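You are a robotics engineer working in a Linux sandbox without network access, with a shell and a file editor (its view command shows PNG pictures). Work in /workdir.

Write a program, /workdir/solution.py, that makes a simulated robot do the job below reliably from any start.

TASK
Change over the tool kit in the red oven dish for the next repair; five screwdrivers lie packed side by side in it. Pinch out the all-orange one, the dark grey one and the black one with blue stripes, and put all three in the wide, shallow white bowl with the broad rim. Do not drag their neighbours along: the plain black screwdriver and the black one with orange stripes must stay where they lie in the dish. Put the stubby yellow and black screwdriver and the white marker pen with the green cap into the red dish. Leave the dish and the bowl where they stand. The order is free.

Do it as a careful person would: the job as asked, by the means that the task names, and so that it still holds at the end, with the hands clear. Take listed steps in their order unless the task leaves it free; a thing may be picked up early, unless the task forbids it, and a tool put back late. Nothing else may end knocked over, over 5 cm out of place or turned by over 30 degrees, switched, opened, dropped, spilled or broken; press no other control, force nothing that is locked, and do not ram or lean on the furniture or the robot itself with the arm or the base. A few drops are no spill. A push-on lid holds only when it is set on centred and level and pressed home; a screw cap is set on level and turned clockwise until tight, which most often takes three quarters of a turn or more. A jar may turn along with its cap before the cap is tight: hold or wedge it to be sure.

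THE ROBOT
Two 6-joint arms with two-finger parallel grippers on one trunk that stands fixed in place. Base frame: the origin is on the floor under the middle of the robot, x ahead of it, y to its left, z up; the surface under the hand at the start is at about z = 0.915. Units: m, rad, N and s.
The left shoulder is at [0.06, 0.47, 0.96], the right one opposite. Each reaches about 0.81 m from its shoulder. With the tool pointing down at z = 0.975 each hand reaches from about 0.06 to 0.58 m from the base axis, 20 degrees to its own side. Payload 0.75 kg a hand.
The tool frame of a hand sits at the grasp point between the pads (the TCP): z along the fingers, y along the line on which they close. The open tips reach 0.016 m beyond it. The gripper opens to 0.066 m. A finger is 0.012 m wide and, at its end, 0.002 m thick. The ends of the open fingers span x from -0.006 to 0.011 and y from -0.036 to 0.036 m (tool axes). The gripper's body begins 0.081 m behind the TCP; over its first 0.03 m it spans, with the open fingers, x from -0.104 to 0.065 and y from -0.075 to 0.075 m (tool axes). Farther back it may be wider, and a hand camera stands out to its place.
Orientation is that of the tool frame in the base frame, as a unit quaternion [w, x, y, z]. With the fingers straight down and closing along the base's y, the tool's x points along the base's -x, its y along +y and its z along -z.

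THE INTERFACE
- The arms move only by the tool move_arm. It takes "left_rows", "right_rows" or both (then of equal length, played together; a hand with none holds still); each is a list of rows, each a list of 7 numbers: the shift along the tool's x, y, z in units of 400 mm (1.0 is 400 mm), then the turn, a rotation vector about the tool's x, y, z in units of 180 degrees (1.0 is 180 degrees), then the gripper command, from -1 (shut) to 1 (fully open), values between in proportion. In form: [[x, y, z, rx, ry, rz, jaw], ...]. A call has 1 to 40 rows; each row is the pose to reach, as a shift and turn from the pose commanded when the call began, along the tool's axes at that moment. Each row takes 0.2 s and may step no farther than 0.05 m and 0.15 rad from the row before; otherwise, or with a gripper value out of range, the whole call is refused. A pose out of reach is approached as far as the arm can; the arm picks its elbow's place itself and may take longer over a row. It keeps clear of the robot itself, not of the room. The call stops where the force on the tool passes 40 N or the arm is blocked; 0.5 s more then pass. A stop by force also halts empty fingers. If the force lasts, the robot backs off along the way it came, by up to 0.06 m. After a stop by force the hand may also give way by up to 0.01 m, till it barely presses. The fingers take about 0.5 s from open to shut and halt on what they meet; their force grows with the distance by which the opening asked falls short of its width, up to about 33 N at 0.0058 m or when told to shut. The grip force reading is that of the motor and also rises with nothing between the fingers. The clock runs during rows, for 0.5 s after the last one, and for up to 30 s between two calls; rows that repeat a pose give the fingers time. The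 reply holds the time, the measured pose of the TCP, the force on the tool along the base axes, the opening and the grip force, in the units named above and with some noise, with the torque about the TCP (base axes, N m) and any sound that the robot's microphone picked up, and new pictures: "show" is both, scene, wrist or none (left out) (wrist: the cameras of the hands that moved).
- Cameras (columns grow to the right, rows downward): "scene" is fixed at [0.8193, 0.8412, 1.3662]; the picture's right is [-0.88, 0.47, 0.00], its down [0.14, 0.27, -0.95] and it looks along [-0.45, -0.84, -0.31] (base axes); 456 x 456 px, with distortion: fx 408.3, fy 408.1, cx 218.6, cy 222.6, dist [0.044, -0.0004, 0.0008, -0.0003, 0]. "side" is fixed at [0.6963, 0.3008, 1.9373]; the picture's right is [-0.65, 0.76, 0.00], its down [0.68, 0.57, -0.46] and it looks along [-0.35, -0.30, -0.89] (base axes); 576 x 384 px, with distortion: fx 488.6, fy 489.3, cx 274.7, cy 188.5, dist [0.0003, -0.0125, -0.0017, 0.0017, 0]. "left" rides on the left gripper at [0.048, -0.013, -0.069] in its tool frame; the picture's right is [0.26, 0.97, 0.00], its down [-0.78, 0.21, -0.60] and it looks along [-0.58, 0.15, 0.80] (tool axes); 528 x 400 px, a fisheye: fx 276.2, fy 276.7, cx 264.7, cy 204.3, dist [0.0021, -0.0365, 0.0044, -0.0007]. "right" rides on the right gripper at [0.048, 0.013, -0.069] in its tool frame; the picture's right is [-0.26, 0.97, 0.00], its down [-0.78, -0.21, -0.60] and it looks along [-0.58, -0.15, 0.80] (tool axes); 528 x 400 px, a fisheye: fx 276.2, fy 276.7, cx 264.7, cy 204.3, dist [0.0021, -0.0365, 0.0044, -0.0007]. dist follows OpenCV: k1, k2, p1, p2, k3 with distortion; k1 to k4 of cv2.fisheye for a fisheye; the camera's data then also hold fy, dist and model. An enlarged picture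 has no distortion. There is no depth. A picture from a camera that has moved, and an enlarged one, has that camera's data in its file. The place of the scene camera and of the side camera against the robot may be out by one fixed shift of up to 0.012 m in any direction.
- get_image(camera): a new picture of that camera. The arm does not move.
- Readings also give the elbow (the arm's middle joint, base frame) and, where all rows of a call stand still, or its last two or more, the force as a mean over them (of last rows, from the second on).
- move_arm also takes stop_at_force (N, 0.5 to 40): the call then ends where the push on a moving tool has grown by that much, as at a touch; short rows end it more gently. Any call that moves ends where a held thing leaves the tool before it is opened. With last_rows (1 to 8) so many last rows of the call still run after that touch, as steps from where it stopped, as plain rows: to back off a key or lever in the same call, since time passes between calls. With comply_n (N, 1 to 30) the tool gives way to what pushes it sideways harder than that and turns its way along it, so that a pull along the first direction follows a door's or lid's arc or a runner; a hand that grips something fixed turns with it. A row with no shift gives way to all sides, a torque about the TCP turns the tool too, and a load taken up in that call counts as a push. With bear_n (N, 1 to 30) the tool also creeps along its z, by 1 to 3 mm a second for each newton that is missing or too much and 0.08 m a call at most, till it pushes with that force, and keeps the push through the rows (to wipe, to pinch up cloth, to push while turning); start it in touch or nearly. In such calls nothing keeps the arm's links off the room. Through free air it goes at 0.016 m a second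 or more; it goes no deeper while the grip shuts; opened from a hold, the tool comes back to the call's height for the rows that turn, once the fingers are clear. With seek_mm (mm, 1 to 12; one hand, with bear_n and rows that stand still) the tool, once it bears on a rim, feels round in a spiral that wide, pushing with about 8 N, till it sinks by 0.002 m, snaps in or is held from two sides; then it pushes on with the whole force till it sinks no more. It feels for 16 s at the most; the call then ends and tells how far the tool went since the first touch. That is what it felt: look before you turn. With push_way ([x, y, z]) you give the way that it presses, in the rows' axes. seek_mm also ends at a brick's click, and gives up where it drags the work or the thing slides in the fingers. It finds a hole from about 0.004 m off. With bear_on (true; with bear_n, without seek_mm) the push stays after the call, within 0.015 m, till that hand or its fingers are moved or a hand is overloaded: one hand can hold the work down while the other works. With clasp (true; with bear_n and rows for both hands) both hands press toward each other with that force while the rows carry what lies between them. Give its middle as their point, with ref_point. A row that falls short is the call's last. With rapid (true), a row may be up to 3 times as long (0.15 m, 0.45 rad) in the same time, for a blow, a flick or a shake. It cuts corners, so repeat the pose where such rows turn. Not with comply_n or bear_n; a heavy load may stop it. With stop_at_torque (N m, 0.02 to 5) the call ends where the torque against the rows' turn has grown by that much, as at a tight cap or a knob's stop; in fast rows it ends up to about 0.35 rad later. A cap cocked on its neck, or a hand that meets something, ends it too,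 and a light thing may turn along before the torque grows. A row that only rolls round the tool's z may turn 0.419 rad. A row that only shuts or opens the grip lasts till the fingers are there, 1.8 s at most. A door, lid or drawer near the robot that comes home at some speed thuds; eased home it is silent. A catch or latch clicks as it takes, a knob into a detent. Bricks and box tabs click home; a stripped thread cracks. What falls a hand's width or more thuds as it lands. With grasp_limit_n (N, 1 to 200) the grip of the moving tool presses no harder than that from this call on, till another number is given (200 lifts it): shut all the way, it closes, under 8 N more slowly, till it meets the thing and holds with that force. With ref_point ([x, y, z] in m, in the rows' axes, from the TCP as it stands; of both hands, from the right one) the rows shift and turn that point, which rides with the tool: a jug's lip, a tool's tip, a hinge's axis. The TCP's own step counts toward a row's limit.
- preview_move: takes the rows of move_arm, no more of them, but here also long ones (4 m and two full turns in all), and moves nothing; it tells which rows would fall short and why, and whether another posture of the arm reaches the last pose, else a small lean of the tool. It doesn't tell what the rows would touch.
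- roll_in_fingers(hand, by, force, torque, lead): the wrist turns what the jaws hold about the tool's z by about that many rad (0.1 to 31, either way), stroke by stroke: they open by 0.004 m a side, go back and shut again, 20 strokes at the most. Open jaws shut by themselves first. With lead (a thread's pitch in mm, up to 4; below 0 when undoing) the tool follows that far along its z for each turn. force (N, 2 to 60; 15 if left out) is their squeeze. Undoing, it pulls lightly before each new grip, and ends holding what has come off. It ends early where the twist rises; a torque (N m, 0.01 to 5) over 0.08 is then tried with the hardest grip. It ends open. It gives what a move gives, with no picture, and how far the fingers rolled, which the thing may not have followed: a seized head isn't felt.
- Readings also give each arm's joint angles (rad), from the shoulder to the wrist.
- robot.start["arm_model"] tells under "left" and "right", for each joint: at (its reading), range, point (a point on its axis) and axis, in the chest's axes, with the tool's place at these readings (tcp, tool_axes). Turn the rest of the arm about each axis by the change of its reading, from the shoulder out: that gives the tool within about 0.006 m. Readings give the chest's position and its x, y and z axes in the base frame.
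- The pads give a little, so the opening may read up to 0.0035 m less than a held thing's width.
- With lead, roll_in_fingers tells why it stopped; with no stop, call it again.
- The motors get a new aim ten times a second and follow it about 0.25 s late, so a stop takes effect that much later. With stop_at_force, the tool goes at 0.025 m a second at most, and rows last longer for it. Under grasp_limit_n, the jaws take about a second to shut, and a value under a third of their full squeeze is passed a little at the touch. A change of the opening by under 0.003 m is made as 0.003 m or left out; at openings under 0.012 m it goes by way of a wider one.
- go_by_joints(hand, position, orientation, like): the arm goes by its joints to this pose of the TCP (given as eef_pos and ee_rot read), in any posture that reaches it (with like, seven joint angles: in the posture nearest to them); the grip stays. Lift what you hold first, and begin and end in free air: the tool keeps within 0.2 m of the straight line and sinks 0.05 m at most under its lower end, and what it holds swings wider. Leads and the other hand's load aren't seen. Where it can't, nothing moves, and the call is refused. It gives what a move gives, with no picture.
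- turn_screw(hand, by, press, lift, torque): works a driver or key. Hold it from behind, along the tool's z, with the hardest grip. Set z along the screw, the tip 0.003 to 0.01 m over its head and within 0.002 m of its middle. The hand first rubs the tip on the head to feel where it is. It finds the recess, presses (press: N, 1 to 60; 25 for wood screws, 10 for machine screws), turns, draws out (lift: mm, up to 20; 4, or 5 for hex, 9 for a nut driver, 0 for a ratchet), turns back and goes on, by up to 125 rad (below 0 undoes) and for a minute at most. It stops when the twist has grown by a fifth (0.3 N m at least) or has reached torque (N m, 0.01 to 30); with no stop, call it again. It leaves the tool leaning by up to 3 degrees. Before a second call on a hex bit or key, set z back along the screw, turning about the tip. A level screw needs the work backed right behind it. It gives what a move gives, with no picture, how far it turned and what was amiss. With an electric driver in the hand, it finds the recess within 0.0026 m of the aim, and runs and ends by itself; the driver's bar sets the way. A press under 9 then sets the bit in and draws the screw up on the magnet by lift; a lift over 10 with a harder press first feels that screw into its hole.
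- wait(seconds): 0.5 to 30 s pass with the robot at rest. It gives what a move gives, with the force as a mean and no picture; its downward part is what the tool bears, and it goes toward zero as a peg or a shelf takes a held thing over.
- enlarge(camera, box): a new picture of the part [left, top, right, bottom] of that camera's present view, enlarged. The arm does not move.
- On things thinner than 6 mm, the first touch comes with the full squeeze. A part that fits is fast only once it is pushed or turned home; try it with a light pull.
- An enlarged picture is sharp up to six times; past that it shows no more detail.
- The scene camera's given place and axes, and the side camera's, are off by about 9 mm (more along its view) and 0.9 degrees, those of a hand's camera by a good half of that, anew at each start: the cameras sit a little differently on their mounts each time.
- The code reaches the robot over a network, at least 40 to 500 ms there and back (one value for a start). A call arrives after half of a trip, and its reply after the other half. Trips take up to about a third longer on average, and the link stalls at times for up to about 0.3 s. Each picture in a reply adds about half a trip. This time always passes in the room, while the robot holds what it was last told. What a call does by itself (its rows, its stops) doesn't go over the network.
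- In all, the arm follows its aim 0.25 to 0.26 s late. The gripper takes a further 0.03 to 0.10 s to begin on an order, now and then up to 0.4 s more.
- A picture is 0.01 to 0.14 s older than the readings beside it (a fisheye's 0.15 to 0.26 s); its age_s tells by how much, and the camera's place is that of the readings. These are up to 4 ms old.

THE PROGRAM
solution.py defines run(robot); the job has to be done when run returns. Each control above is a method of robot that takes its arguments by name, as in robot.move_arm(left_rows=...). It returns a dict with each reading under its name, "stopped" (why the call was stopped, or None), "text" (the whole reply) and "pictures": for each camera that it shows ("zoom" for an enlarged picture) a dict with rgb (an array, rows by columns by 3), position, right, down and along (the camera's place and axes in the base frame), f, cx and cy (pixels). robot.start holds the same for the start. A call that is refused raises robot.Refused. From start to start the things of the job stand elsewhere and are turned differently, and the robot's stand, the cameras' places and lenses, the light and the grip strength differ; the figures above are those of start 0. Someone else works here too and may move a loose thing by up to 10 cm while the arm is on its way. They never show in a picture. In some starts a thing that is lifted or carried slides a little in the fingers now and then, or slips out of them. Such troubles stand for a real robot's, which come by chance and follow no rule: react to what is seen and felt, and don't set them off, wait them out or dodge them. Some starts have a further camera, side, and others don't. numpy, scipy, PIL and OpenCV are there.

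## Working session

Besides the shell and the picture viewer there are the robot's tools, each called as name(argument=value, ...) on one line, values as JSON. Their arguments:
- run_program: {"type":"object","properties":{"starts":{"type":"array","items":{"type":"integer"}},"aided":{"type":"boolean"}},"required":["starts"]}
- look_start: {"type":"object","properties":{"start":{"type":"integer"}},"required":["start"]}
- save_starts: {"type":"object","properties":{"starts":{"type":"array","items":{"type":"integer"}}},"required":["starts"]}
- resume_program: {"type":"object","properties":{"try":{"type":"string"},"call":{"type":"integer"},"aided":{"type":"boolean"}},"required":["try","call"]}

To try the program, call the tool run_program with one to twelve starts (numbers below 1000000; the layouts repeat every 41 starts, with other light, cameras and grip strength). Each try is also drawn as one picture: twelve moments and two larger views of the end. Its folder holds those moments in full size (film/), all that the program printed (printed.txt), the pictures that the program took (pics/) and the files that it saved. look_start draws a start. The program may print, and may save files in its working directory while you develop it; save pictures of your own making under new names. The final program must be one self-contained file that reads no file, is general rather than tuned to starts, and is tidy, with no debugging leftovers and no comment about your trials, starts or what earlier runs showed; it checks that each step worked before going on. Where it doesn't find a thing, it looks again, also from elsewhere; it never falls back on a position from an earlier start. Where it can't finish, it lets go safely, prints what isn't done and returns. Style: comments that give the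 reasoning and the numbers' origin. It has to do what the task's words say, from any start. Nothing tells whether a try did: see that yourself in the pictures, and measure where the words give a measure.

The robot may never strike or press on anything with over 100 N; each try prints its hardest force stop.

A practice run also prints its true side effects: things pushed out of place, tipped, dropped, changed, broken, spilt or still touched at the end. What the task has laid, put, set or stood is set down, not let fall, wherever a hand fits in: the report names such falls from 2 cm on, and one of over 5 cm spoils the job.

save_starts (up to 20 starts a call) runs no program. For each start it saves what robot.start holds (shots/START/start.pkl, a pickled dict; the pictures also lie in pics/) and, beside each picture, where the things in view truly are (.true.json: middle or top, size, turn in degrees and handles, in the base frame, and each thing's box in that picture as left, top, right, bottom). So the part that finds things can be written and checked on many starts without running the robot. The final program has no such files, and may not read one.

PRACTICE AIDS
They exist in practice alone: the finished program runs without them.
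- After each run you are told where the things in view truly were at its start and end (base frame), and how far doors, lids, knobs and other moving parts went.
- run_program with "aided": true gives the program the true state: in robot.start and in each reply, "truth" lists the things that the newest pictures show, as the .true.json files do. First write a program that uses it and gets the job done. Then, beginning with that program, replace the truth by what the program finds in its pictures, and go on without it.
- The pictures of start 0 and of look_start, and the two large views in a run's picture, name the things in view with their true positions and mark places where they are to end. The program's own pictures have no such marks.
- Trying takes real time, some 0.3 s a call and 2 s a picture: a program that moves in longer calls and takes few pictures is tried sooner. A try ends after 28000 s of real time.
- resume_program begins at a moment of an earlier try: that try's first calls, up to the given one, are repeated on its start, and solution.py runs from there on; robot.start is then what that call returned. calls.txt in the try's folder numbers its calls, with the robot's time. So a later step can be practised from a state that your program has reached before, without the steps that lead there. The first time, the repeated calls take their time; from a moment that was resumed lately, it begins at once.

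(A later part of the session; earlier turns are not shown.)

```bash
cd /workdir && ls && wc -l src/*.py && cat src/a_head.py src/b_view.py
```

```text
__pycache__
keep
pics
runs
shots
solution.py
src
start0
tools
view
  141 src/a_head.py
  136 src/b_view.py
  217 src/d_arm.py
  293 src/e_plan.py
  371 src/f_find.py
  302 src/g_scene.py
  304 src/h_job.py
 1764 total
"""Change over the tool kit in the red oven dish."""
from contextlib import contextmanager
from copy import copy
from dataclasses import dataclass
from functools import partial

import cv2
import numpy as np
from scipy.interpolate import interp1d
from scipy.spatial import ConvexHull
from scipy.spatial.transform import Rotation, Slerp

# ----------------------------------------------------------------------------------------------
# The things.  All sizes (m) are the things' own, measured on enlarged pictures of them.
# ----------------------------------------------------------------------------------------------

TOP = 0.915                         # the work top, as the robot's description gives it
DISH_HALF = np.array([0.1463, 0.1063])      # inner edge of the red rim: half length, half width
DISH_CORNER = 0.032                 # corner radius of that edge
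DISH_RIM = TOP + 0.060
DISH_FLOOR = TOP + 0.006
BOWL_RADIUS = 0.114
BOWL_RIM = TOP + 0.045
BOWL_PROFILE = ([0.049, 0.082, BOWL_RADIUS], [TOP + 0.008, TOP + 0.0405, BOWL_RIM])  # radius, z


@dataclass(frozen=True)
class Kind:
    """A round, long thing.  Stations run along its axis from the butt (0) to the tip."""
    name: str
    paint: str          # colour of the handle, or of the pen's cap
    mark: str           # colour of the ribs, or of the pen's plug
    stations: tuple
    radii: tuple
    balance: float      # station of the centre of mass
    grips: tuple        # (station, cost) of the places where it can be pinched

    @property
    def length(self):
        return self.stations[-1]

    def radius(self, station):
        return np.interp(station, self.stations, self.radii)


def screwdriver(name, paint, mark, length, handle, radius, packed=True):
    # All handles have one outline: butt, ribbed grip, waist and collar; then comes the shaft.
    along = handle * np.array([0, 0.10, 0.55, 0.78, 0.90, 1.0])
    across = radius * np.array([0.65, 1, 1, 0.68, 0.85, 0.5])
    # Packed handles lie 4 to 6 mm apart, but the shafts 30 mm: just ahead of the collar the
    # fingers touch no neighbour.  The waist and the ribs are second best.
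    grips = ((handle + 0.016, 0), (handle + 0.022, 1.5), (0.76 * handle, 4), (0.48 * handle, 5),
             (0.22 * handle, 5)) if packed else ((0.38 * handle, 0), (handle + 0.017, 4))
    return Kind(name, paint, mark, (*along, handle + 1e-4, length), (*across, 0.0026, 0.0026),
                0.35 * handle + 0.16 * length, grips)


ORANGE = screwdriver("all-orange screwdriver", "orange", "orange", 0.140, 0.085, 0.014)
GREY = screwdriver("dark grey screwdriver", "dark", None, 0.170, 0.095, 0.015)
BLUE = screwdriver("black screwdriver with blue stripes", "dark", "blue", 0.200, 0.100, 0.016)
BLACK = screwdriver("plain black screwdriver", "dark", None, 0.170, 0.095, 0.015)
STRIPED = screwdriver("black screwdriver with orange stripes", "dark", "orange",
                      0.195, 0.100, 0.014)
STUBBY = screwdriver("stubby screwdriver", "yellow", "dim", 0.090, 0.055, 0.016, packed=False)
PEN = Kind("marker pen", "green", "green", (0, 0.0865, 0.0885, 0.135),
           (0.0085, 0.0085, 0.009, 0.009), 0.070, ((0.068, 0), (0.048, 2), (0.028, 5)))

TO_BOWL = (BLUE, GREY, ORANGE)      # the longest first, while the bowl is still empty
TO_DISH = (STUBBY, PEN)
TO_STAY = (BLACK, STRIPED)


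@dataclass
class Lie:
    """How a thing lies: the middle of its butt end, and the unit vector from there to its tip."""
    butt: np.ndarray
    axis: np.ndarray

    def at(self, station):
        return self.butt + np.multiply.outer(station, self.axis)


# ----------------------------------------------------------------------------------------------
# Geometry
# ----------------------------------------------------------------------------------------------

UP = np.array([0.0, 0.0, 1.0])
DOWNWARD = np.diag([-1.0, 1.0, -1.0])       # the tool's axes with the fingers straight down


def unit(v):
    return v / (np.linalg.norm(v, axis=-1, keepdims=True) + 1e-12)


def ramp(x, zero, one):
    return np.clip((x - zero) / (one - zero), 0, 1)


def wrap(angle):
    return (angle + np.pi) % (2 * np.pi) - np.pi


def turn(rotvec):
    return Rotation.from_rotvec(rotvec).as_matrix()


def rotvec(matrix):
    return Rotation.from_matrix(matrix).as_rotvec()


def euler(order, *angles):
    return Rotation.from_euler(order, np.stack(np.broadcast_arrays(*angles), -1)).as_matrix()


def direction(heading, slope=0.0):
    heading, slope = np.broadcast_arrays(heading, slope)
    return np.stack([np.cos(heading) * np.cos(slope), np.sin(heading) * np.cos(slope),
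                     np.sin(slope)], -1)


def heading_of(v):
    return np.arctan2(v[..., 1], v[..., 0])


def grid(*axes):
    """Every combination of the values, as one flat array for each axis."""
    return [a.ravel() for a in np.meshgrid(*axes, indexing="ij")]


def in_dish_axes(dish, xy):
    """Points along and across the dish, which stands at dish = (x, y, heading)."""
    c, s = np.cos(dish[2]), np.sin(dish[2])
    return (xy[..., :2] - dish[:2]) @ np.array([[c, -s], [s, c]])


def outside_rim(dish, xy):
    """Distance of points from the inner edge of the dish's rim; below 0 inside."""
    q = np.abs(in_dish_axes(dish, xy)) - DISH_HALF + DISH_CORNER
    return np.linalg.norm(np.maximum(q, 0), axis=-1) + np.minimum(q.max(-1), 0) - DISH_CORNER


# ----------------------------------------------------------------------------------------------
# Pictures
# ----------------------------------------------------------------------------------------------

class Camera:
    """A hand camera's fisheye lens at some pose; the columns of axes are right, down and along."""

    def __init__(self, picture, position, axes):
        self.picture, self.position, self.axes = picture, position, axes
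        self.focal = np.array([picture["f"], picture["fy"]])
        self.centre = np.array([picture["cx"], picture["cy"]])

    def moved(self, rotation, shift, pivot):
        return Camera(self.picture, pivot + shift + rotation @ (self.position - pivot),
                      rotation @ self.axes)

    def project(self, points):
        q = (points - self.position) @ self.axes
        off_axis = np.hypot(q[..., 0], q[..., 1]) + 1e-9
        angle = np.arctan2(off_axis, q[..., 2])
        bent = angle * np.polyval([*self.picture["dist"][3::-1], 1], np.minimum(angle, 1.3) ** 2)
        return q[..., :2] * (bent / off_axis)[..., None] * self.focal + self.centre


def sample(image, pixels):
    """The image at these pixels (..., n, 2); NaN outside it."""
    flat = pixels.reshape(-1, pixels.shape[-2], 2).astype(np.float32)
    values = cv2.remap(image, flat[..., 0], flat[..., 1], cv2.INTER_LINEAR,
                       borderValue=[np.nan] * 4)
    return values.reshape(pixels.shape[:-1] + image.shape[2:])


def find_edges(image, pixels, normals, reach, contrast):
    """The place along each normal where the image falls, and whether it is a real edge."""
    steps = np.arange(-reach - 1, reach + 1.01, 0.5)
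    profile = sample(image, pixels[:, None] + steps[:, None] * normals[:, None])
    fall = np.nan_to_num(profile[:, :-4] - profile[:, 4:]) / contrast
    steps = steps[2:-2]
    inner = fall[:, 1:-1]
    peak = (inner >= fall[:, :-2]) & (inner > fall[:, 2:]) & (inner > 1)
    # Of several edges the stronger one wins, and of two good ones the nearer.
    worth = np.log(np.maximum(inner, 1)) - 0.8 * np.abs(steps[1:-1]) / reach
    best = np.where(peak, worth, -9).argmax(1) + 1
    a, b, c = (fall[np.arange(len(best)), best + k] for k in (-1, 0, 1))
    offset = steps[best] + 0.25 * (a - c) / np.minimum(a - 2 * b + c, -1e-6)
    return pixels + np.clip(offset, -reach, reach)[:, None] * normals, peak.any(1)


def fit_outline(trace, image, contrast, start, prior, covariance, reaches):
    """Fit parameters so that an outline lies on the image's edges, held by a Gaussian prior.

    trace(x) gives two arrays of pixels: the outline's points, and for each a point a little
    farther along it, with the inside on the right.  Each reach (px) is one search for the edges.
    Returns the parameters, their covariance and the share of the points that lie on an edge.
    """
    x, held = start.copy(), np.linalg.inv(covariance)
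    for reach in reaches:
        pixels, ahead = trace(x)
        normals = unit(ahead - pixels) @ np.array([[0.0, -1.0], [1.0, 0.0]])
        edges, real = find_edges(image, pixels, normals, reach, contrast)
        miss = ((pixels - edges) * normals).sum(1)
        slopes = np.stack([((trace(x + 1e-5 * e)[0] - pixels) * normals).sum(1)
                           for e in np.eye(len(x))], 1) / 1e-5
        for _ in range(4):
            # Neighbouring points err together, so each counts as if it were 1.5 px unsure.
            weight = real / (1 + (3 * miss / reach) ** 2) ** 2 / max(1.5, reach / 2) ** 2
            information = held + slopes.T @ (weight[:, None] * slopes)
            step = np.linalg.solve(information, held @ (prior - x) - slopes.T @ (weight * miss))
            x, miss = x + step, miss + slopes @ step
    return x, np.linalg.inv(information), (real & (np.abs(miss) < 1.2)).mean()


# One finger's hull in the tool's axes, y counted outward from the opening: four corners of the
# tip, four at the knuckle.  Fitted to the outlines of the fingers in the hand cameras' pictures.
FINGER = np.array([[0.0086, 0, 0.016], [0.0086, 0.0018, 0.016],
                   [-0.0013, 0, 0.016], [-0.0013, 0.0018, 0.016],
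                   [0.019, 0.0049, -0.035], [0.019, 0.0229, -0.035],
                   [-0.019, 0.0049, -0.035], [-0.012, 0.0229, -0.035]])
PADS = np.array([0.0037, 0, 0.007])     # the middle of where the pads meet a thing

# Corners of the hand (tool axes), measured on enlarged pictures of it: the rail and its back
# plate, the camera on the near side and the bracket on the far side.
HAND = np.array(
    [(x, y, z) for x, z in ((-0.015, -0.069), (0.022, -0.069), (-0.024, -0.09), (0.034, -0.09))
     for y in np.linspace(-0.075, 0.075, 11)]
    + [(x, y, z) for x, z in ((0.046, -0.076), (0.058, -0.067), (0.067, -0.079),
                              (-0.058, -0.11), (-0.098, -0.093), (-0.107, -0.116))
       for y in np.linspace(-0.024, 0.024, 5)])
KNUCKLE = np.array([(x, y, -0.044) for x in (-0.022, -0.005, 0.013, 0.03) for y in (0.005, 0.028)])


def fingers(points, opening):
    """Points of one finger, placed on both; for several openings, one set for each."""
    one = points + np.multiply.outer(opening, [[0, 0.5, 0]])
    return np.concatenate([one, one * [1, -1, 1]], -2)


def finger_outline(camera, opening):
    """Points on the fingers' straight edges as this camera (in the tool's axes) sees them."""
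    points, ahead = [], []
    for corners in np.split(fingers(FINGER, opening), 2):
        q = (corners - camera.position) @ camera.axes
        hull = cv2.convexHull((1000 * q[:, :2] / q[:, 2:]).astype(np.float32), returnPoints=False)
        for a, b in zip(hull[:, 0], np.roll(hull[:, 0], -1)):
            if min(a, b) < 4:
                count = int(np.linalg.norm(corners[b] - corners[a]) / 0.0012) + 1
                share = (np.arange(count)[:, None] + 0.5) / count
                points.append(corners[a] + share * (corners[b] - corners[a]))
                ahead.append(points[-1] + 0.001 * unit(corners[b] - corners[a]))
    return np.concatenate(points), np.concatenate(ahead)


def dish_rim(dish):
    """Points round the inner edge of the dish's rim, clockwise from above."""
    straight = DISH_HALF - DISH_CORNER
    arc = np.linspace(0, np.pi / 2, 11)
    quarter = np.concatenate([
        np.c_[np.full(14, DISH_HALF[0]), np.linspace(0.003, straight[1], 15)[:-1]],
        straight + DISH_CORNER * direction(arc)[:, :2],
        np.c_[np.linspace(straight[0], 0.003, 23)[1:], np.full(22, DISH_HALF[1])]])
    half = np.concatenate([quarter, (quarter * [-1, 1])[::-1]])
    ring = np.concatenate([half, -half])[::-1]
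    c, s = np.cos(dish[2]), np.sin(dish[2])
    return np.c_[dish[:2] + ring @ np.array([[c, s], [-s, c]]), np.full(len(ring), DISH_RIM)]


def bowl_rim(bowl):
    """Points round the outer edge of the bowl, clockwise from above."""
    return np.r_[bowl, BOWL_RIM] + BOWL_RADIUS * direction(-np.arange(120) * np.pi / 60)


def ring_trace(camera, ring):
    pixels = camera.project(ring)
    return pixels, pixels + np.roll(pixels, -1, 0) - np.roll(pixels, 1, 0)
```

```bash
cd /workdir && cat src/f_find.py
```

```text
# ----------------------------------------------------------------------------------------------
# Finding things
# ----------------------------------------------------------------------------------------------

def fill_hull(mask, pixels):
    cv2.fillConvexPoly(mask, cv2.convexHull(np.rint(pixels).astype(np.int32)), 1)


class View:
    """A hand camera's picture as layers to search in.  What the hand hides is NaN."""

    def __init__(self, in_tool, opening):
        self.in_tool = in_tool      # the camera in the tool's axes
        self.camera = None          # and in the base frame, once the hand's true pose is known
        rgb = in_tool.picture["rgb"].astype(np.float32)
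        row, column = np.indices(rgb.shape[:2])
        # The image circle ends one focal length from the centre; the rail fills the lowest sixth.
        off_centre = np.hypot(column - in_tool.centre[0], row - in_tool.centre[1])
        hidden = off_centre > 1.02 * in_tool.focal[0]
        hand = (row > len(rgb) * 5 / 6).astype(np.uint8)
        for part in (FINGER, np.r_[FINGER[4:], KNUCKLE, [[0.022, 0.04, -0.06]]]):
            for corners in np.split(fingers(part, opening), 2):
                fill_hull(hand, in_tool.project(corners))
        hidden |= cv2.dilate(hand, np.ones((7, 7))) > 0
        hue, saturation, value = cv2.split(cv2.cvtColor(rgb, cv2.COLOR_RGB2HSV))
        light = np.percentile(value[~hidden], 85)       # as bright as the cream top
        value /= light

        def tint(low, high, least):
            return (ramp(hue, low - 4, low) * ramp(hue, high + 4, high)
                    * ramp(saturation, least - 0.12, least) * ramp(value, 0.15, 0.3))

        # The limits hold 96% of each thing's pixels over the range of light and colour cast.
        # Where the red is burnt out, paint looks paler and more yellow.
        red, green, blue = cv2.split(rgb)
        burnt = ramp(red, 240, 252)
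        self.layers = {
            "orange": tint(10, 26 + 16 * burnt, 0.56 - 0.08 * burnt),
            "yellow": tint(36, 58 + 4 * burnt, 0.58 - 0.12 * burnt),
            "green": ramp((green - np.maximum(red, blue)) / light, 0.015, 0.06),
            "blue": tint(175, 220, 0.28) * ramp(value, 0.28, 0.4),
            "dark": ramp(value, 0.66, 0.48) * ramp(saturation * value, 0.3, 0.2),
            "dim": ramp(value, 0.8, 0.55),
            "pale": ramp(value, 0.35, 0.5) * ramp(saturation, 0.5, 0.4),
            "value": value, "log": np.log(rgb + 15), "ink": -np.log(rgb.min(2) + 15),
            # The rim's red against the cream glaze; the second part keeps orange out.
            "unred": green - red + 0.7 * np.maximum(green - blue, 0),
            "white": blue, "whiteness": blue / (np.maximum(red, green) + 1)}
        self.veil = np.where(hidden, np.nan, 0).astype(np.float32)

    def seen_from(self, read, error):
        """The camera in the base frame, for a hand's reading and its error."""
        return self.in_tool.moved(turn(error[:3]) @ read[1], read[0] + error[3:], np.zeros(3))

    def hidden_by(self, kind, lie, spare):
        """The pixels that a thing covers, if it were thicker all round by spare."""
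        mask = np.zeros(self.veil.shape, np.uint8)
        axes = thing_axes(heading_of(lie.axis), np.arcsin(lie.axis[2]), 0)
        for ends in zip(kind.stations, kind.stations[1:]):
            station, angle = grid(np.linspace(*ends, 3), np.arange(12) * np.pi / 6)
            ring = (kind.radius(station) + spare)[:, None] * direction(angle)[:, :2]
            points = lie.butt + np.c_[station, ring] @ axes.T
            if (unit(points - self.camera.position) @ self.camera.axes[:, 2]).min() > 0.1:
                fill_hull(mask, self.camera.project(points))
        return mask > 0

    def without(self, mask):
        """The same view with more of it hidden."""
        view = copy(self)
        view.veil = np.where(mask, np.nan, self.veil)
        return view

    def without_things(self, things):
        return self.without(np.any([self.hidden_by(*thing, 0) for thing in things.items()], axis=0))

    def beside(self, dish, inside):
        """Only what is seen through the dish's opening, or only what is seen past the dish."""
        if inside:
            opening = self.covered(dish_rim(dish)).astype(np.uint8)
            return self.without(cv2.erode(opening, np.ones((7, 7))) == 0)
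        along, across = grid([-1, 1], [-1, 1])
        handles = (np.r_[dish[:2], DISH_RIM]
                   + np.outer(along, (DISH_HALF[0] + 0.025) * direction(dish[2]))
                   + np.outer(across, 0.06 * direction(dish[2] + np.pi / 2)))
        return self.without(self.covered(np.r_[dish_rim(dish), handles]))

    def covered(self, points):
        """The pixels that the hull of these points covers."""
        hull = ConvexHull(points[:, :2]).vertices
        ring = interp1d(np.arange(len(hull) + 1), points[np.r_[hull, hull[0]]], axis=0)
        pixels = np.rint(self.camera.project(ring(np.arange(0, len(hull), 0.2))))
        return cv2.fillPoly(np.zeros(self.veil.shape, np.uint8), [pixels.astype(np.int32)], 1) > 0

    def shows_well(self, points):
        """Whether a pixel covers no more than 2.6 mm of the top there, foreshortened as it is."""
        offset = self.camera.position - points
        return (offset ** 2).sum(-1) / self.camera.focal[0] < 0.0026 * offset[..., 2]

    def layer(self, name):
        return (self.layers[name].T + self.veil.T).T

    def read(self, name, points):
        pixels = self.camera.project(points)
        return (sample(self.layers[name], pixels).T + sample(self.veil, pixels).T).T

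    def plan(self, layer, height, cell, half):
        """The picture laid flat at some height round the camera: the cells' places and values."""
        line = np.arange(-half, half, cell)
        points = np.stack(np.meshgrid(*(line + c for c in self.camera.position[:2]), height,
                                      indexing="ij"), -1)[:, :, 0]
        return points[..., :2], self.read(layer, points)


def best_fit(image, kernel):
    """The cell round which the image is most like the kernel, and how much so."""
    match = cv2.filter2D(np.nan_to_num(image), -1, kernel.astype(np.float32),
                         borderType=cv2.BORDER_CONSTANT)
    return np.unravel_index(match.argmax(), match.shape), match.max()


def kernel_places(cell, half):
    line = np.arange(-round(half / cell), round(half / cell) + 1) * cell
    return np.stack(np.meshgrid(line, line, indexing="ij"), -1)


def spot_dish(view):
    """Rough place of the dish: a red ring of its size, round something pale.  None if not seen."""
    xy, unred = view.plan("unred", DISH_RIM, 0.003, 0.55)
    # The hand's unknown lean stretches the flat picture by some per cent, so the red is spread.
    red = cv2.dilate(np.nan_to_num(ramp(unred, -25, -50)), np.ones((9, 9)))
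    pale = view.plan("pale", DISH_RIM, 0.003, 0.55)[1]
    image = red - 0.5 * np.nan_to_num(pale) * (1 - red)
    found = []
    for heading in np.radians(np.arange(-180, 0, 10)):
        out = outside_rim(np.array([0, 0, heading]), kernel_places(0.003, 0.2))
        ring, inside = np.abs(out - 0.003) < 0.004, np.abs(out + 0.03) < 0.008
        cell, match = best_fit(image, ring / ring.sum() - inside / inside.sum())
        found.append((match, *xy[cell], heading))
    return np.array(max(found)[1:]) if max(found)[0] > 0.55 else None


def spot_bowl(view, dish):
    """Rough place of the bowl: a broad ring that is whiter than the top round it."""
    xy, whiteness = view.plan("whiteness", BOWL_RIM, 0.003, 0.55)
    pale = view.plan("pale", BOWL_RIM, 0.003, 0.55)[1] > 0.5
    clear = pale & (outside_rim(dish, xy) > 0.005)
    if clear.sum() < 1000:
        return None
    # The glaze is bluer than the top by 0.08 to 0.15 of the red.
    white = np.clip((whiteness - np.percentile(whiteness[clear], 35)) / 0.04 - 1, -1, 1)
    image = np.where(clear, white, np.where(np.isnan(whiteness), 0, -0.5)).astype(np.float32)
    radius = np.linalg.norm(kernel_places(0.003, 0.14), axis=-1) - BOWL_RADIUS
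    rim, around = np.abs(radius + 0.018) < 0.012, np.abs(radius - 0.016) < 0.01
    cell, match = best_fit(image, rim / rim.sum() - 0.6 * around / around.sum())
    return xy[cell] if match > 0.6 else None


class Pattern:
    """Where a kind of thing shows its outline and its colours, as probes round its axis."""
    WEIGHTS = np.array([0.5, 0.2, 0.08, 0.22])      # outline, paint, mark, rest

    def __init__(self, kind):
        self.kind = kind

        def sides(first, last, count):
            return [(station, kind.radius(station), 0, angle)
                    for station in np.linspace(first, last, count) for angle in (0, 180)]

        def end(station, radius, rounding, angles):
            inward = -rounding * np.sign(np.sin(np.radians(angles[0])))
            return [(station + inward, radius - rounding, rounding, a) for a in angles]

        def area(first, last, count, shares):
            station, share = grid(np.linspace(first, last, count), shares)
            return np.c_[station, share * kind.radius(station), np.zeros((len(share), 2))]

        # A probe: the station and radius of a ring round the axis, a further step outward from
        # it, and the direction of both in the picture (0 across the thing, 90 toward its tip).
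        thick = max(kind.radii)
        if kind is PEN:
            self.edges = (sides(0.094, 0.128, 6) + sides(0.004, 0.004, 1)
                          + end(0.135, thick, 0.002, (45, 70, 90, 110, 135))
                          + end(0, 0.0075, 0.002, (225, 250, 270, 290, 315)))
            self.paint = area(0.096, 0.128, 6, [-0.6, 0, 0.6])
            self.mark = area(-0.002, 0.006, 3, [-0.6, 0, 0.6])
            self.rest = area(0.018, 0.076, 10, [-0.7, 0.7])
        else:
            handle = kind.stations[5]
            self.edges = (sides(0.2 * handle, 0.55 * handle, 3)
                          + sides(0.66 * handle, 0.9 * handle, 4)
                          + end(-0.001, thick, 0.6 * thick, (205, 230, 255, 285, 310, 335))
                          + end(handle, 0.85 * thick, 0.6 * thick, (20, 35, 50, 130, 145, 160)))
            self.paint = area(0.08 * handle, 0.94 * handle, 9, [-0.7, 0, 0.7])
            self.mark = area(0.15 * handle, 0.45 * handle, 3, np.linspace(-0.9, 0.9, 11))
            self.rest = area(handle + 0.012, kind.length - 0.004, 8, [-1.8, -0.6, 0, 0.6, 1.8])
        self.edges = np.array(self.edges, float)
        self.middle = self.paint[:, 0].mean()

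    def evidence(self, view, butt, axis, slack=0.0):
        """For each pose: how well the outline, the paint, the mark and the rest fit (-1 to 1), and
        what share of each is in sight.  The outline may be off by slack."""
        kind, axis = self.kind, axis[:, None]

        def place(probes):
            station, radius, step, angle = probes.T[..., None]
            centre = butt[:, None] + station * axis
            sight = unit(centre - view.camera.position)
            across = unit(np.cross(axis, sight))
            angle = np.radians(angle)
            way = np.cos(angle) * across + np.sin(angle) * np.cross(sight, across)
            spoke = unit(way - (way * axis).sum(-1, keepdims=True) * axis)
            return centre + radius * spoke + step * way, way

        # An edge is smeared over up to 5 px, and 2.5 px are 0.009 of the distance.
        points, outward = place(self.edges)
        distance = np.linalg.norm(points - view.camera.position, axis=-1, keepdims=True)
        step = (slack + 0.0005 + 0.008 * distance) * outward
        # Paint is darker than the ground in some colour, by a factor of 2 (0.7 in ink) or more.
        contrast = view.read("ink", points - step) - view.read("ink", points + step)
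        outline = np.clip(contrast / 0.55, -0.3, 1.3) - 0.3

        points = place(self.paint)[0]
        paint = view.read(kind.paint, points)
        if kind.mark:
            ribbed = self.paint[:, 0] < self.mark[:, 0].max() + 0.015
            paint = np.maximum(paint, ribbed * view.read(kind.mark, points))

        # Ribs cover a fifth to a half of their stretch, and no handle has another one's ribs.
        points = place(self.mark)[0]
        mark = view.read(kind.mark, points) - 0.06 if kind.mark else 0.06
        for other in {"orange", "blue"} - {kind.mark}:
            mark = mark - view.read(other, points) * (kind.paint == "dark")

        points = place(self.rest)[0]
        if kind is PEN:
            rest = 2 * view.read("pale", points) - 1
        else:
            # A shaft differs, in some colour, from the pale ground on both its sides.
            line = view.read("log", points).reshape(len(butt), -1, 5, 3)
            left, middle, right = line[:, :, :1], line[:, :, 1:4], line[:, :, 4:]
            apart = np.minimum(np.abs(middle - left).max(3), np.abs(middle - right).max(3)).mean(2)
            pale = view.read("pale", points).reshape(len(butt), -1, 5)[:, :, ::4].min(2)
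            rest = 1.6 * pale * ramp(apart, 0.02, 0.17) - 0.6

        parts = outline, 2 * paint - 1, mark, rest
        seen = np.array([np.isfinite(part).mean(1) for part in parts])
        fit = np.array([np.nan_to_num(part).mean(1) for part in parts]) / np.maximum(seen, 0.01)
        fit[2] = np.clip(fit[2] / 0.06, -1, 1)
        return fit, seen

    def score(self, view, butt, axis, slack=0.0):
        fit, seen = self.evidence(view, butt, axis, slack)
        return self.WEIGHTS @ (fit * seen)

    def judge(self, view, alone, lie, strict):
        """The pose's score, or 0 if the view does not bear it out; alone hides the other things.

        A thing that is expected there need only look about right.  Elsewhere each part must be in
        sight and fit, or a print on the towel or a test lead's probe might pass for it.
        """
        fit, seen = (part[:, 0] for part in self.evidence(alone, lie.butt[None], lie.axis[None]))
        score = self.WEIGHTS @ (fit * seen)
        good = fit[1] > 0.4 and score > max(0.15, 0.25 * self.WEIGHTS @ seen)
        if strict:
            # The stubby and the pen lie free and show their whole outline; the others are packed.
            least = (0.5, 0.7, 0.3, -0.2) if self.kind in TO_DISH else (-1, 0.7, 0.3, 0.2)
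            in_sight = self.evidence(view, lie.butt[None], lie.axis[None])[1].min() > 0.7
            good = good and in_sight and (fit > least).all() and seen.min() > 0.4
        return score if good else 0

    def shade(self, view, lie):
        """How light the handle is, against the top."""
        station, across = grid(np.linspace(0.15, 0.85, 15) * self.kind.stations[5],
                               np.linspace(-0.5, 0.5, 7))
        aside = unit(np.cross(lie.axis, lie.at(self.middle) - view.camera.position))
        points = lie.at(station) + np.outer(across * self.kind.radius(station), aside)
        return np.nanmean(view.read("value", points))

    def refine(self, view, lie, sure):
        """The best pose within about 1 cm of this one, whose height is good to about sure (m)."""
        point, heading, slope = lie.at(self.middle), heading_of(lie.axis), np.arcsin(lie.axis[2])
        # Sliding along the line of sight changes only the size, so it is the third way to move.
        # The last two turn the thing; they are given as the shift at 5 cm from the middle.
        sight = unit(point - view.camera.position)
        ways = np.array([direction(heading), direction(heading + np.pi / 2), sight])
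        wide = np.stack(grid(0.003 * np.arange(-3, 4), 0.002 * np.arange(-5, 6), 0,
                             0.002 * np.arange(-4, 5), 0), 1)
        near = np.stack(grid(*[[0, -1, 1]] * 5), 1)
        best = np.zeros(5)
        for moves in (wide, 0.0015 * near, 0.001 * near, 0.001 * near, 0.0005 * near):
            x = best + moves
            axis = direction(heading + x[:, 3] / 0.05, slope + x[:, 4] / 0.05)
            butt = point + x[:, :3] @ ways - self.middle * axis
            i = (self.score(view, butt, axis) - 150 * (x[:, [0, 1, 3]] ** 2).sum(1)
                 - 0.02 * ((x[:, 2] * sight[2]) ** 2 + (2 * x[:, 4]) ** 2) / sure ** 2).argmax()
            best = x[i]
        return Lie(butt[i], axis[i])

    def in_fingers(self, view, pose, hold):
        """The hold as the view shows it: between pads a thing can only slide and pivot."""
        near = np.stack(grid(*[[0, -1, 1]] * 3), 1)
        best = np.zeros(3)      # the slide along it and across it, and the pivot as a shift at 5 cm
        for moves in (np.stack(grid(0.004 * np.arange(-8, 9), 0, 0.003 * np.arange(-32, 33)), 1),
                      0.002 * near, 0.0015 * near, 0.001 * near, 0.001 * near):
            x = best + moves
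            pivot = turn(np.outer(x[:, 2] / 0.05, [0, 1, 0]))
            axes = pivot @ hold.axes
            butt = (PADS + pivot @ (hold.butt - PADS)
                    + x[:, :1] * axes[:, :, 0] + x[:, 1:2] * axes[:, :, 2])
            fit, seen = self.evidence(view, pose[0] + butt @ pose[1].T, axes[:, :, 0] @ pose[1].T)
            # Much of a held thing is out of the picture, so what counts is how the rest fits.
            score = self.WEIGHTS @ (fit * seen) / (self.WEIGHTS @ seen + 0.25)
            # A pivot changes little but the size in the picture: it takes more to be believed.
            i = (score + 0.1 * np.exp(-(x[:, 0] / 0.015) ** 2) - 0.02 * (x[:, 1] / 0.002) ** 2
                 + 0.3 * np.exp(-(x[:, 2] / 0.009) ** 2)).argmax()
            best = x[i]
        return Hold(axes[i], butt[i], hold.width)

    def resting(self, view, support, point, heading):
        """Put the thing's middle at each point and let it settle on the support, along the line of
        sight.  Returns its butt and its axis then, and how far it has risen."""
        kind, sight = self.kind, point - view.camera.position
        lead = self.middle - kind.balance
        middle = point - lead * direction(heading)
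        slope, level = settle(*floor_under(support, kind, middle, heading, 14, [-40, 0, 40]))
        rise, axis = level + lead * np.sin(slope) - point[:, 2], direction(heading, slope)
        return point + sight * (rise / sight[:, 2])[:, None] - self.middle * axis, axis, rise

    def measure(self, view, support, lie):
        """The best pose that looks much like this one and is all but at rest on the support."""
        lie = self.refine(view, lie, 0.003)
        point = lie.at(self.middle)
        sight = point - view.camera.position
        # The line of sight may graze the bowl's side, or pass over a neighbour, and so allow
        # several places of rest.  Round things roll down, so the lower ones are likelier.
        height, heading = grid(TOP + np.arange(0.009, 0.07, 0.003),
                               heading_of(lie.axis) + np.radians(np.arange(-12, 13, 1.5)))
        point = point + np.outer((height - point[2]) / sight[2], sight)
        butt, axis, rise = self.resting(view, support, point, heading)
        best = (self.score(view, butt, axis) - 3000 * rise ** 2 - 5 * height).argmax()
        return self.refine(view, Lie(butt[best], axis[best]), 0.0015)

    def search(self, view, support, is_free):
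        """The poses in this view that look most like the thing, with its middle where is_free."""
        kind, height = self.kind, TOP + 0.022
        xy, paint = view.plan(kind.paint, height, 0.004, 0.4)
        seeds = cv2.blur(np.nan_to_num(paint), (3, 3)) > 0.5
        if kind.mark and kind is not PEN:
            mark = np.nan_to_num(view.plan(kind.mark, height, 0.004, 0.4)[1])
            seeds &= cv2.dilate(mark, np.ones((13, 13))) > 0.5
        # A thing has pale ground near it; the floor and the robot's own base have not.
        seeds &= cv2.blur(np.nan_to_num(view.plan("pale", height, 0.004, 0.4)[1]), (41, 41)) > 0.15
        seeds &= view.shows_well(np.dstack([xy, np.full(seeds.shape, height)])) & is_free(xy)
        xy = xy[::2, ::2][seeds[::2, ::2]]
        if not len(xy):
            return []
        i, heading = grid(np.arange(len(xy)), np.radians(np.arange(0, 360, 10)))
        middle = np.c_[xy[i], np.full(len(i), height)]
        for _ in range(2):
            butt, axis, _ = self.resting(view, support, middle, heading)
            middle = butt + self.middle * axis
        score = self.score(view, butt, axis, 0.003)
        found = []
        while len(found) < 8 and score.max() > 0.15:
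            best = score.argmax()
            found.append(self.measure(view, support, Lie(butt[best], axis[best])))
            for tried in (Lie(butt[best], axis[best]), found[-1]):
                apart = np.linalg.norm(np.cross(middle - tried.at(self.middle), tried.axis), axis=1)
                near = np.linalg.norm(middle - tried.at(self.middle), axis=1) < 0.025
                score[near & (apart < 0.012) & (axis @ tried.axis > 0.96)] = -1
        return [lie for lie in found if is_free(lie.at(self.middle))]
```

```bash
cd /workdir && cat src/g_scene.py
```

```text
# ----------------------------------------------------------------------------------------------
# What is where
# ----------------------------------------------------------------------------------------------

@dataclass(frozen=True)
class Vessel:
    """The dish or the bowl, as the filter sees it."""
    name: str
    part: range         # its numbers in the filter's state
    rim: callable
    layer: str          # the layer that falls across the rim's edge,
    contrast: float     # by at least this much,
    share: float        # along at least this share of what is in sight


DISH = Vessel("red dish", range(12, 15), dish_rim, "unred", 15, 0.5)
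BOWL = Vessel("white bowl", range(15, 17), bowl_rim, "white", 8, 0.35)
PATTERNS = {kind: Pattern(kind) for kind in (BLUE, STRIPED, ORANGE, GREY, BLACK, STUBBY, PEN)}
GOALS = {**dict.fromkeys(TO_BOWL, BOWL), **dict.fromkeys(TO_DISH + TO_STAY, DISH)}
TWINS = {GREY, BLACK}
# The top, as far as the arms reach over it.
CELLS = np.stack(grid(np.arange(0.24, 0.86, 0.03), np.arange(-0.6, 0.61, 0.03), TOP + 0.015), 1)


def is_free(things, points):
    """Whether a handle can be at these points: not where the handle of one of these things is."""
    free = np.ones(points.shape[:-1], bool)
    for kind, lie in things.items():
        offset = points[..., :2] - lie.at(PATTERNS[kind].middle)[:2]
        along = np.clip(offset @ lie.axis[:2], -0.02, 0.02)
        free &= np.linalg.norm(offset - np.multiply.outer(along, lie.axis[:2]), axis=-1) > 0.013
    return free


class Scene:
    """Where everything is, and how far off each hand's reading is.

    The rims are large and of known size and height, so a sight of one fixes the camera against it
    to a millimetre or two.  One Kalman filter holds both hands' errors, the dish and the bowl.
    """

    def __init__(self, robot):
        self.arms = [Arm(robot, side) for side in ("left", "right")]
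        # The description gives the hands' errors as some millimetres and 2 to 6 degrees.
        self.state = np.zeros(17)
        self.covariance = np.diag(np.r_[np.tile(np.repeat([0.06, 0.007], 3), 2), np.ones(5)] ** 2)
        self.postures = {arm: arm.joints(*arm.read) for arm in self.arms}
        self.lies = {}                          # how each thing lay when it was last seen
        self.lost = {DISH, BOWL, *PATTERNS}     # not seen yet, or missed where it was
        self.seen = {}                          # the scores of what the newest view shows
        self.swept = {}                         # the cells of the top where each was sought in vain
        self.across = set()                     # things that lie across others
        self.told_apart = False                 # the twins
        self.taken = []                         # things that a hand has had, in that order
        for arm in self.arms:
            arm.find_mount(robot.start["pictures"][arm.side])
        for arm in self.arms:
            self.seek(self.study(arm, robot.start["pictures"][arm.side]), self.lost & set(TO_DISH))

    @property
    def dish(self):
        return self.state[DISH.part]

    @property
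    def bowl(self):
        return self.state[BOWL.part]

    def hand_part(self, arm):
        return 6 * self.arms.index(arm) + np.arange(6)

    def is_oriented(self, arm):
        """Whether this hand's lean has been measured yet."""
        return self.covariance.diagonal()[self.hand_part(arm)[:2]].max() < 0.045 ** 2

    def place_of(self, thing):
        """Where a thing or a vessel was last seen; None if never."""
        if thing in self.lies:
            return self.lies[thing].at(thing.balance if thing is PEN else PATTERNS[thing].middle)
        if thing in (DISH, BOWL) and self.state[thing.part].any():
            return np.r_[self.state[thing.part][:2], TOP + 0.015]
        return None

    def in_vessels(self, points):
        """Whether points are in the dish, and whether in the bowl and not at its very edge."""
        return (outside_rim(self.dish, points) < 0,
                np.linalg.norm(points[..., :2] - self.bowl, axis=-1) < BOWL_RADIUS - 0.02)

    def vessel_at(self, point):
        in_dish, in_bowl = self.in_vessels(point)
        return DISH if in_dish else BOWL if in_bowl else None

    def is_home(self, kind):
        """Whether the thing has been seen with both its handle and its middle in its goal."""
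        return kind in set(self.lies) - self.lost and all(
            self.vessel_at(point) is GOALS[kind]
            for point in (self.place_of(kind), self.lies[kind].at(kind.length / 2)))

    def in_dish(self, kind):
        """The thing's place and heading in the dish's axes."""
        return np.r_[in_dish_axes(self.dish, self.place_of(kind)),
                     heading_of(self.lies[kind].axis) - self.dish[2]]

    def relief(self, centre, without):
        things = {kind: lie for kind, lie in self.lies.items() if kind is not without}
        return Relief(centre, partial(surface, self.dish, self.bowl, things))

    def support(self, kind):
        """The surface that a thing can rest on.  Only what has been carried can lie on others."""
        later = self.taken[self.taken.index(kind):] if kind in self.taken else self.lies
        things = {other: lie for other, lie in self.lies.items() if other not in later}

        def height_at(probes):
            # What is in neither vessel lies on the top, even if an end reaches under a rim.
            # The other things count as thinner by the 4 mm to which their places are known.
            inside = np.any(self.in_vessels(probes.mean((1, 2), keepdims=True)), axis=0)
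            return np.where(inside, surface(self.dish, self.bowl, things, probes, 0.004), TOP)

        return height_at

    def touch(self, point):
        """The hand has been at work here, and may have nudged the vessel by some millimetres."""
        vessel = self.vessel_at(point)
        if vessel:
            part = vessel.part[:2]
            self.covariance[part, part] += 0.002 ** 2

    def look(self, arm):
        """Take a picture with the hand at rest, and bring all that it shows up to date."""
        arm.send(arm.aim[0][None], arm.aim[1][None], show="wrist")
        return self.study(arm, arm.reply["pictures"][arm.side])

    def study(self, arm, picture):
        whole = view = View(arm.camera(picture), arm.opening)
        if arm.load:
            whole.camera = whole.seen_from(arm.read, arm.error)
            view = whole.without(whole.hidden_by(arm.load, arm.hold.lie(*arm.pose), 0.004))
        # The error drifts with the posture: by some 1 degree and 3.5 mm once the joints have turned
        # by 1 rad in all, and by twice that once the wrist has swung round.
        posture, part = arm.joints(*arm.read), self.hand_part(arm)
        way = np.interp(np.abs(posture - self.postures[arm]).sum(), [0, 1, 5], [0, 1, 2])
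        drift = np.repeat([0.003 + 0.016 * way, 0.0005 + 0.003 * way], 3)
        self.covariance[part, part] += drift ** 2
        self.postures[arm] = posture
        self.seen = {}
        for vessel in (DISH, BOWL):
            if self.place_of(DISH) is not None or vessel is DISH:
                self.find_rim(arm, view, vessel)
        whole.camera = view.camera = view.seen_from(arm.read, arm.error)
        for kind in PATTERNS:
            if kind in self.lies:
                self.track(view, kind)
        return whole

    def in_sight(self, arm, view, vessel, state):
        """The share of the rim that the view would show."""
        view.camera = view.seen_from(arm.read, state[self.hand_part(arm)])
        rim = vessel.rim(state[vessel.part])
        near = np.linalg.norm(rim - view.camera.position, axis=1) < 0.6
        return (np.isfinite(view.read("value", rim)) & near).mean()

    def fit_rim(self, arm, view, vessel, start, anew):
        """The filter after one rim's measurement, and the share of the rim that lies on edges.

        Anew, what was known of that vessel's place is forgotten.  The share is 0 for a bad fit.
        """
        prior, covariance = self.state.copy(), self.covariance.copy()
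        if anew:
            prior[vessel.part] = start[vessel.part]
            covariance[vessel.part] = covariance[:, vessel.part] = 0
            covariance[vessel.part, vessel.part] = 0.2 ** 2

        def trace(x):
            camera = view.seen_from(arm.read, x[self.hand_part(arm)])
            return ring_trace(camera, vessel.rim(x[vessel.part]))

        state, after, share = fit_outline(trace, view.layer(vessel.layer), vessel.contrast,
                                          start, prior, covariance, (22, 14, 9, 5, 3, 3))
        # Over six degrees of freedom a squared distance of 50 is far beyond chance.
        surprise = (state - prior) @ np.linalg.solve(covariance, state - prior)
        least = max(vessel.share * self.in_sight(arm, view, vessel, state), 0.35 if anew else 0.1)
        return (share if share > least and surprise < 50 else 0), state, after

    def guesses(self, arm, view, vessel, sight):
        """Other states to fit a rim from, each with whether the vessel's place is taken anew."""
        if sight > 0.12:
            # One fit reaches some 4 degrees, and the hand's lean can change by more than that.
            for lean in 0.06 * np.r_[np.eye(3), -np.eye(3)]:
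                start = self.state.copy()
                start[self.hand_part(arm)[:3]] += lean
                yield start, False
        if sight > 0.5 or vessel in self.lost:
            view.camera = view.seen_from(arm.read, arm.error)
            spot = spot_dish(view) if vessel is DISH else spot_bowl(view, self.dish)
            if spot is not None:
                start = self.state.copy()
                start[vessel.part] = spot
                if vessel is DISH:      # the dish looks the same after half a turn
                    start[14] = self.dish[2] + wrap(2 * (spot[2] - self.dish[2])) / 2
                # Either the hand is farther off than was thought, or the vessel has been moved.
                if self.place_of(vessel) is not None:
                    yield start, False
                yield start, True

    def find_rim(self, arm, view, vessel):
        known = self.place_of(vessel) is not None
        sight = self.in_sight(arm, view, vessel, self.state) if known else 0
        best = self.fit_rim(arm, view, vessel, self.state, False) if sight > 0.12 else (0,)
        if vessel in self.lost or best[0] < 0.8 * sight:
            for start, anew in self.guesses(arm, view, vessel, sight):
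                fit = self.fit_rim(arm, view, vessel, start, anew)
                if fit[0] > (1.2 if anew else 1.1) * best[0]:
                    best = fit
        if best[0]:
            self.lost.discard(vessel)
            self.seen[vessel] = best[0]
            self.adopt(*best[1:])
        elif sight > 0.6:
            self.lost.add(vessel)

    def adopt(self, state, covariance):
        """Take the filter's new state.  Things were measured against the rims, and go with them."""
        spin = turn((state[14] - self.dish[2]) * UP)
        for kind, lie in self.lies.items():
            part = (BOWL if self.vessel_at(self.place_of(kind)) is BOWL else DISH).part[:2]
            butt = np.r_[state[part], 0] + spin @ (lie.butt - np.r_[self.state[part], 0])
            self.lies[kind] = Lie(butt, spin @ lie.axis)
        self.state, self.covariance = state, covariance
        for arm in self.arms:
            arm.error = state[self.hand_part(arm)]

    def rivals(self, kind, across):
        """How the things lie that this one might be mistaken for, and so must keep apart from.

        One that lies across the others must show its colours well, so then only its twin counts.
        """
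        return {other: lie for other, lie in self.lies.items() if other is not kind
                and ({kind, other} == TWINS or not (across or other in self.lost))}

    def track(self, view, kind):
        """Measure a thing again where it lay, if the view shows that place well."""
        pattern, lie = PATTERNS[kind], self.lies[kind]
        if not view.shows_well(lie.at(pattern.middle)):
            return
        rivals = self.rivals(kind, kind in self.across)
        zone = view.beside(self.dish, self.vessel_at(self.place_of(kind)) is DISH)
        alone = zone.without_things(rivals)
        if pattern.evidence(alone, lie.butt[None], lie.axis[None])[1][:2].min() > 0.45:
            lie = pattern.measure(alone, self.support(kind), lie)
            self.lost.add(kind)
            if is_free(rivals, lie.at(pattern.middle)):
                self.offer(kind, lie, pattern.judge(zone, alone, lie, False), kind in self.across)

    def offer(self, kind, lie, score, across):
        """Of the poses that one view allows the best counts, and of two as good the lower."""
        score *= np.exp(-15 * (lie.at(kind.balance)[2] - TOP))
        if score > self.seen.get(kind, 0):
            self.lies[kind], self.seen[kind] = lie, score
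            self.across = self.across | {kind} if across else self.across - {kind}
            self.lost.discard(kind)
            self.swept.pop(kind, None)

    def seek(self, view, kinds):
        """Search the whole of the newest view for these things."""
        if self.place_of(DISH) is None:
            return
        around = CELLS[:, None] + 0.05 * direction(np.arange(8) * np.pi / 4)
        swept = (np.isfinite(view.beside(self.dish, False).read("value", around))
                 & view.shows_well(around)).all(1) | (outside_rim(self.dish, CELLS) < 0)
        for kind in (kind for kind in PATTERNS if kind in kinds):
            self.swept[kind] = self.swept.get(kind, False) | swept
            self.search(view, kind, False)
            if kind in self.taken and kind in self.lost:
                self.search(view, kind, True)
        self.tell_apart(view)

    def search(self, view, kind, across):
        pattern, rivals = PATTERNS[kind], self.rivals(kind, across)
        # Until a thing has been seen, the task says which side of the dish's wall it is on.
        for inside in (True, False) if kind in self.lies else (kind not in TO_DISH,):
            zone = view.beside(self.dish, inside)
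            alone = zone.without_things(rivals)
            for lie in pattern.search(alone, self.support(kind), partial(is_free, rivals)):
                vessel = self.vessel_at(lie.at(pattern.middle))
                if (vessel is DISH) == inside:
                    # Where they were put, things lie close together and each shows less.
                    expected = kind in self.taken and vessel is GOALS[kind] and not across
                    self.offer(kind, lie, pattern.judge(zone, alone, lie, not expected), across)

    def tell_apart(self, view):
        """The grey and the plain black screwdriver differ in shade alone, by 28% or more."""
        if TWINS <= set(self.seen) and all(self.vessel_at(self.place_of(k)) is DISH for k in TWINS):
            ratio = np.divide(*(PATTERNS[k].shade(view, self.lies[k]) for k in (GREY, BLACK)))
            if ratio < 1 / 1.14:
                self.lies[GREY], self.lies[BLACK] = self.lies[BLACK], self.lies[GREY]
            self.told_apart |= abs(np.log(ratio)) > np.log(1.14)
        if not self.told_apart:
            for kind in TWINS:
                self.lies.pop(kind, None)
                self.seen.pop(kind, None)
                self.lost.add(kind)
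```

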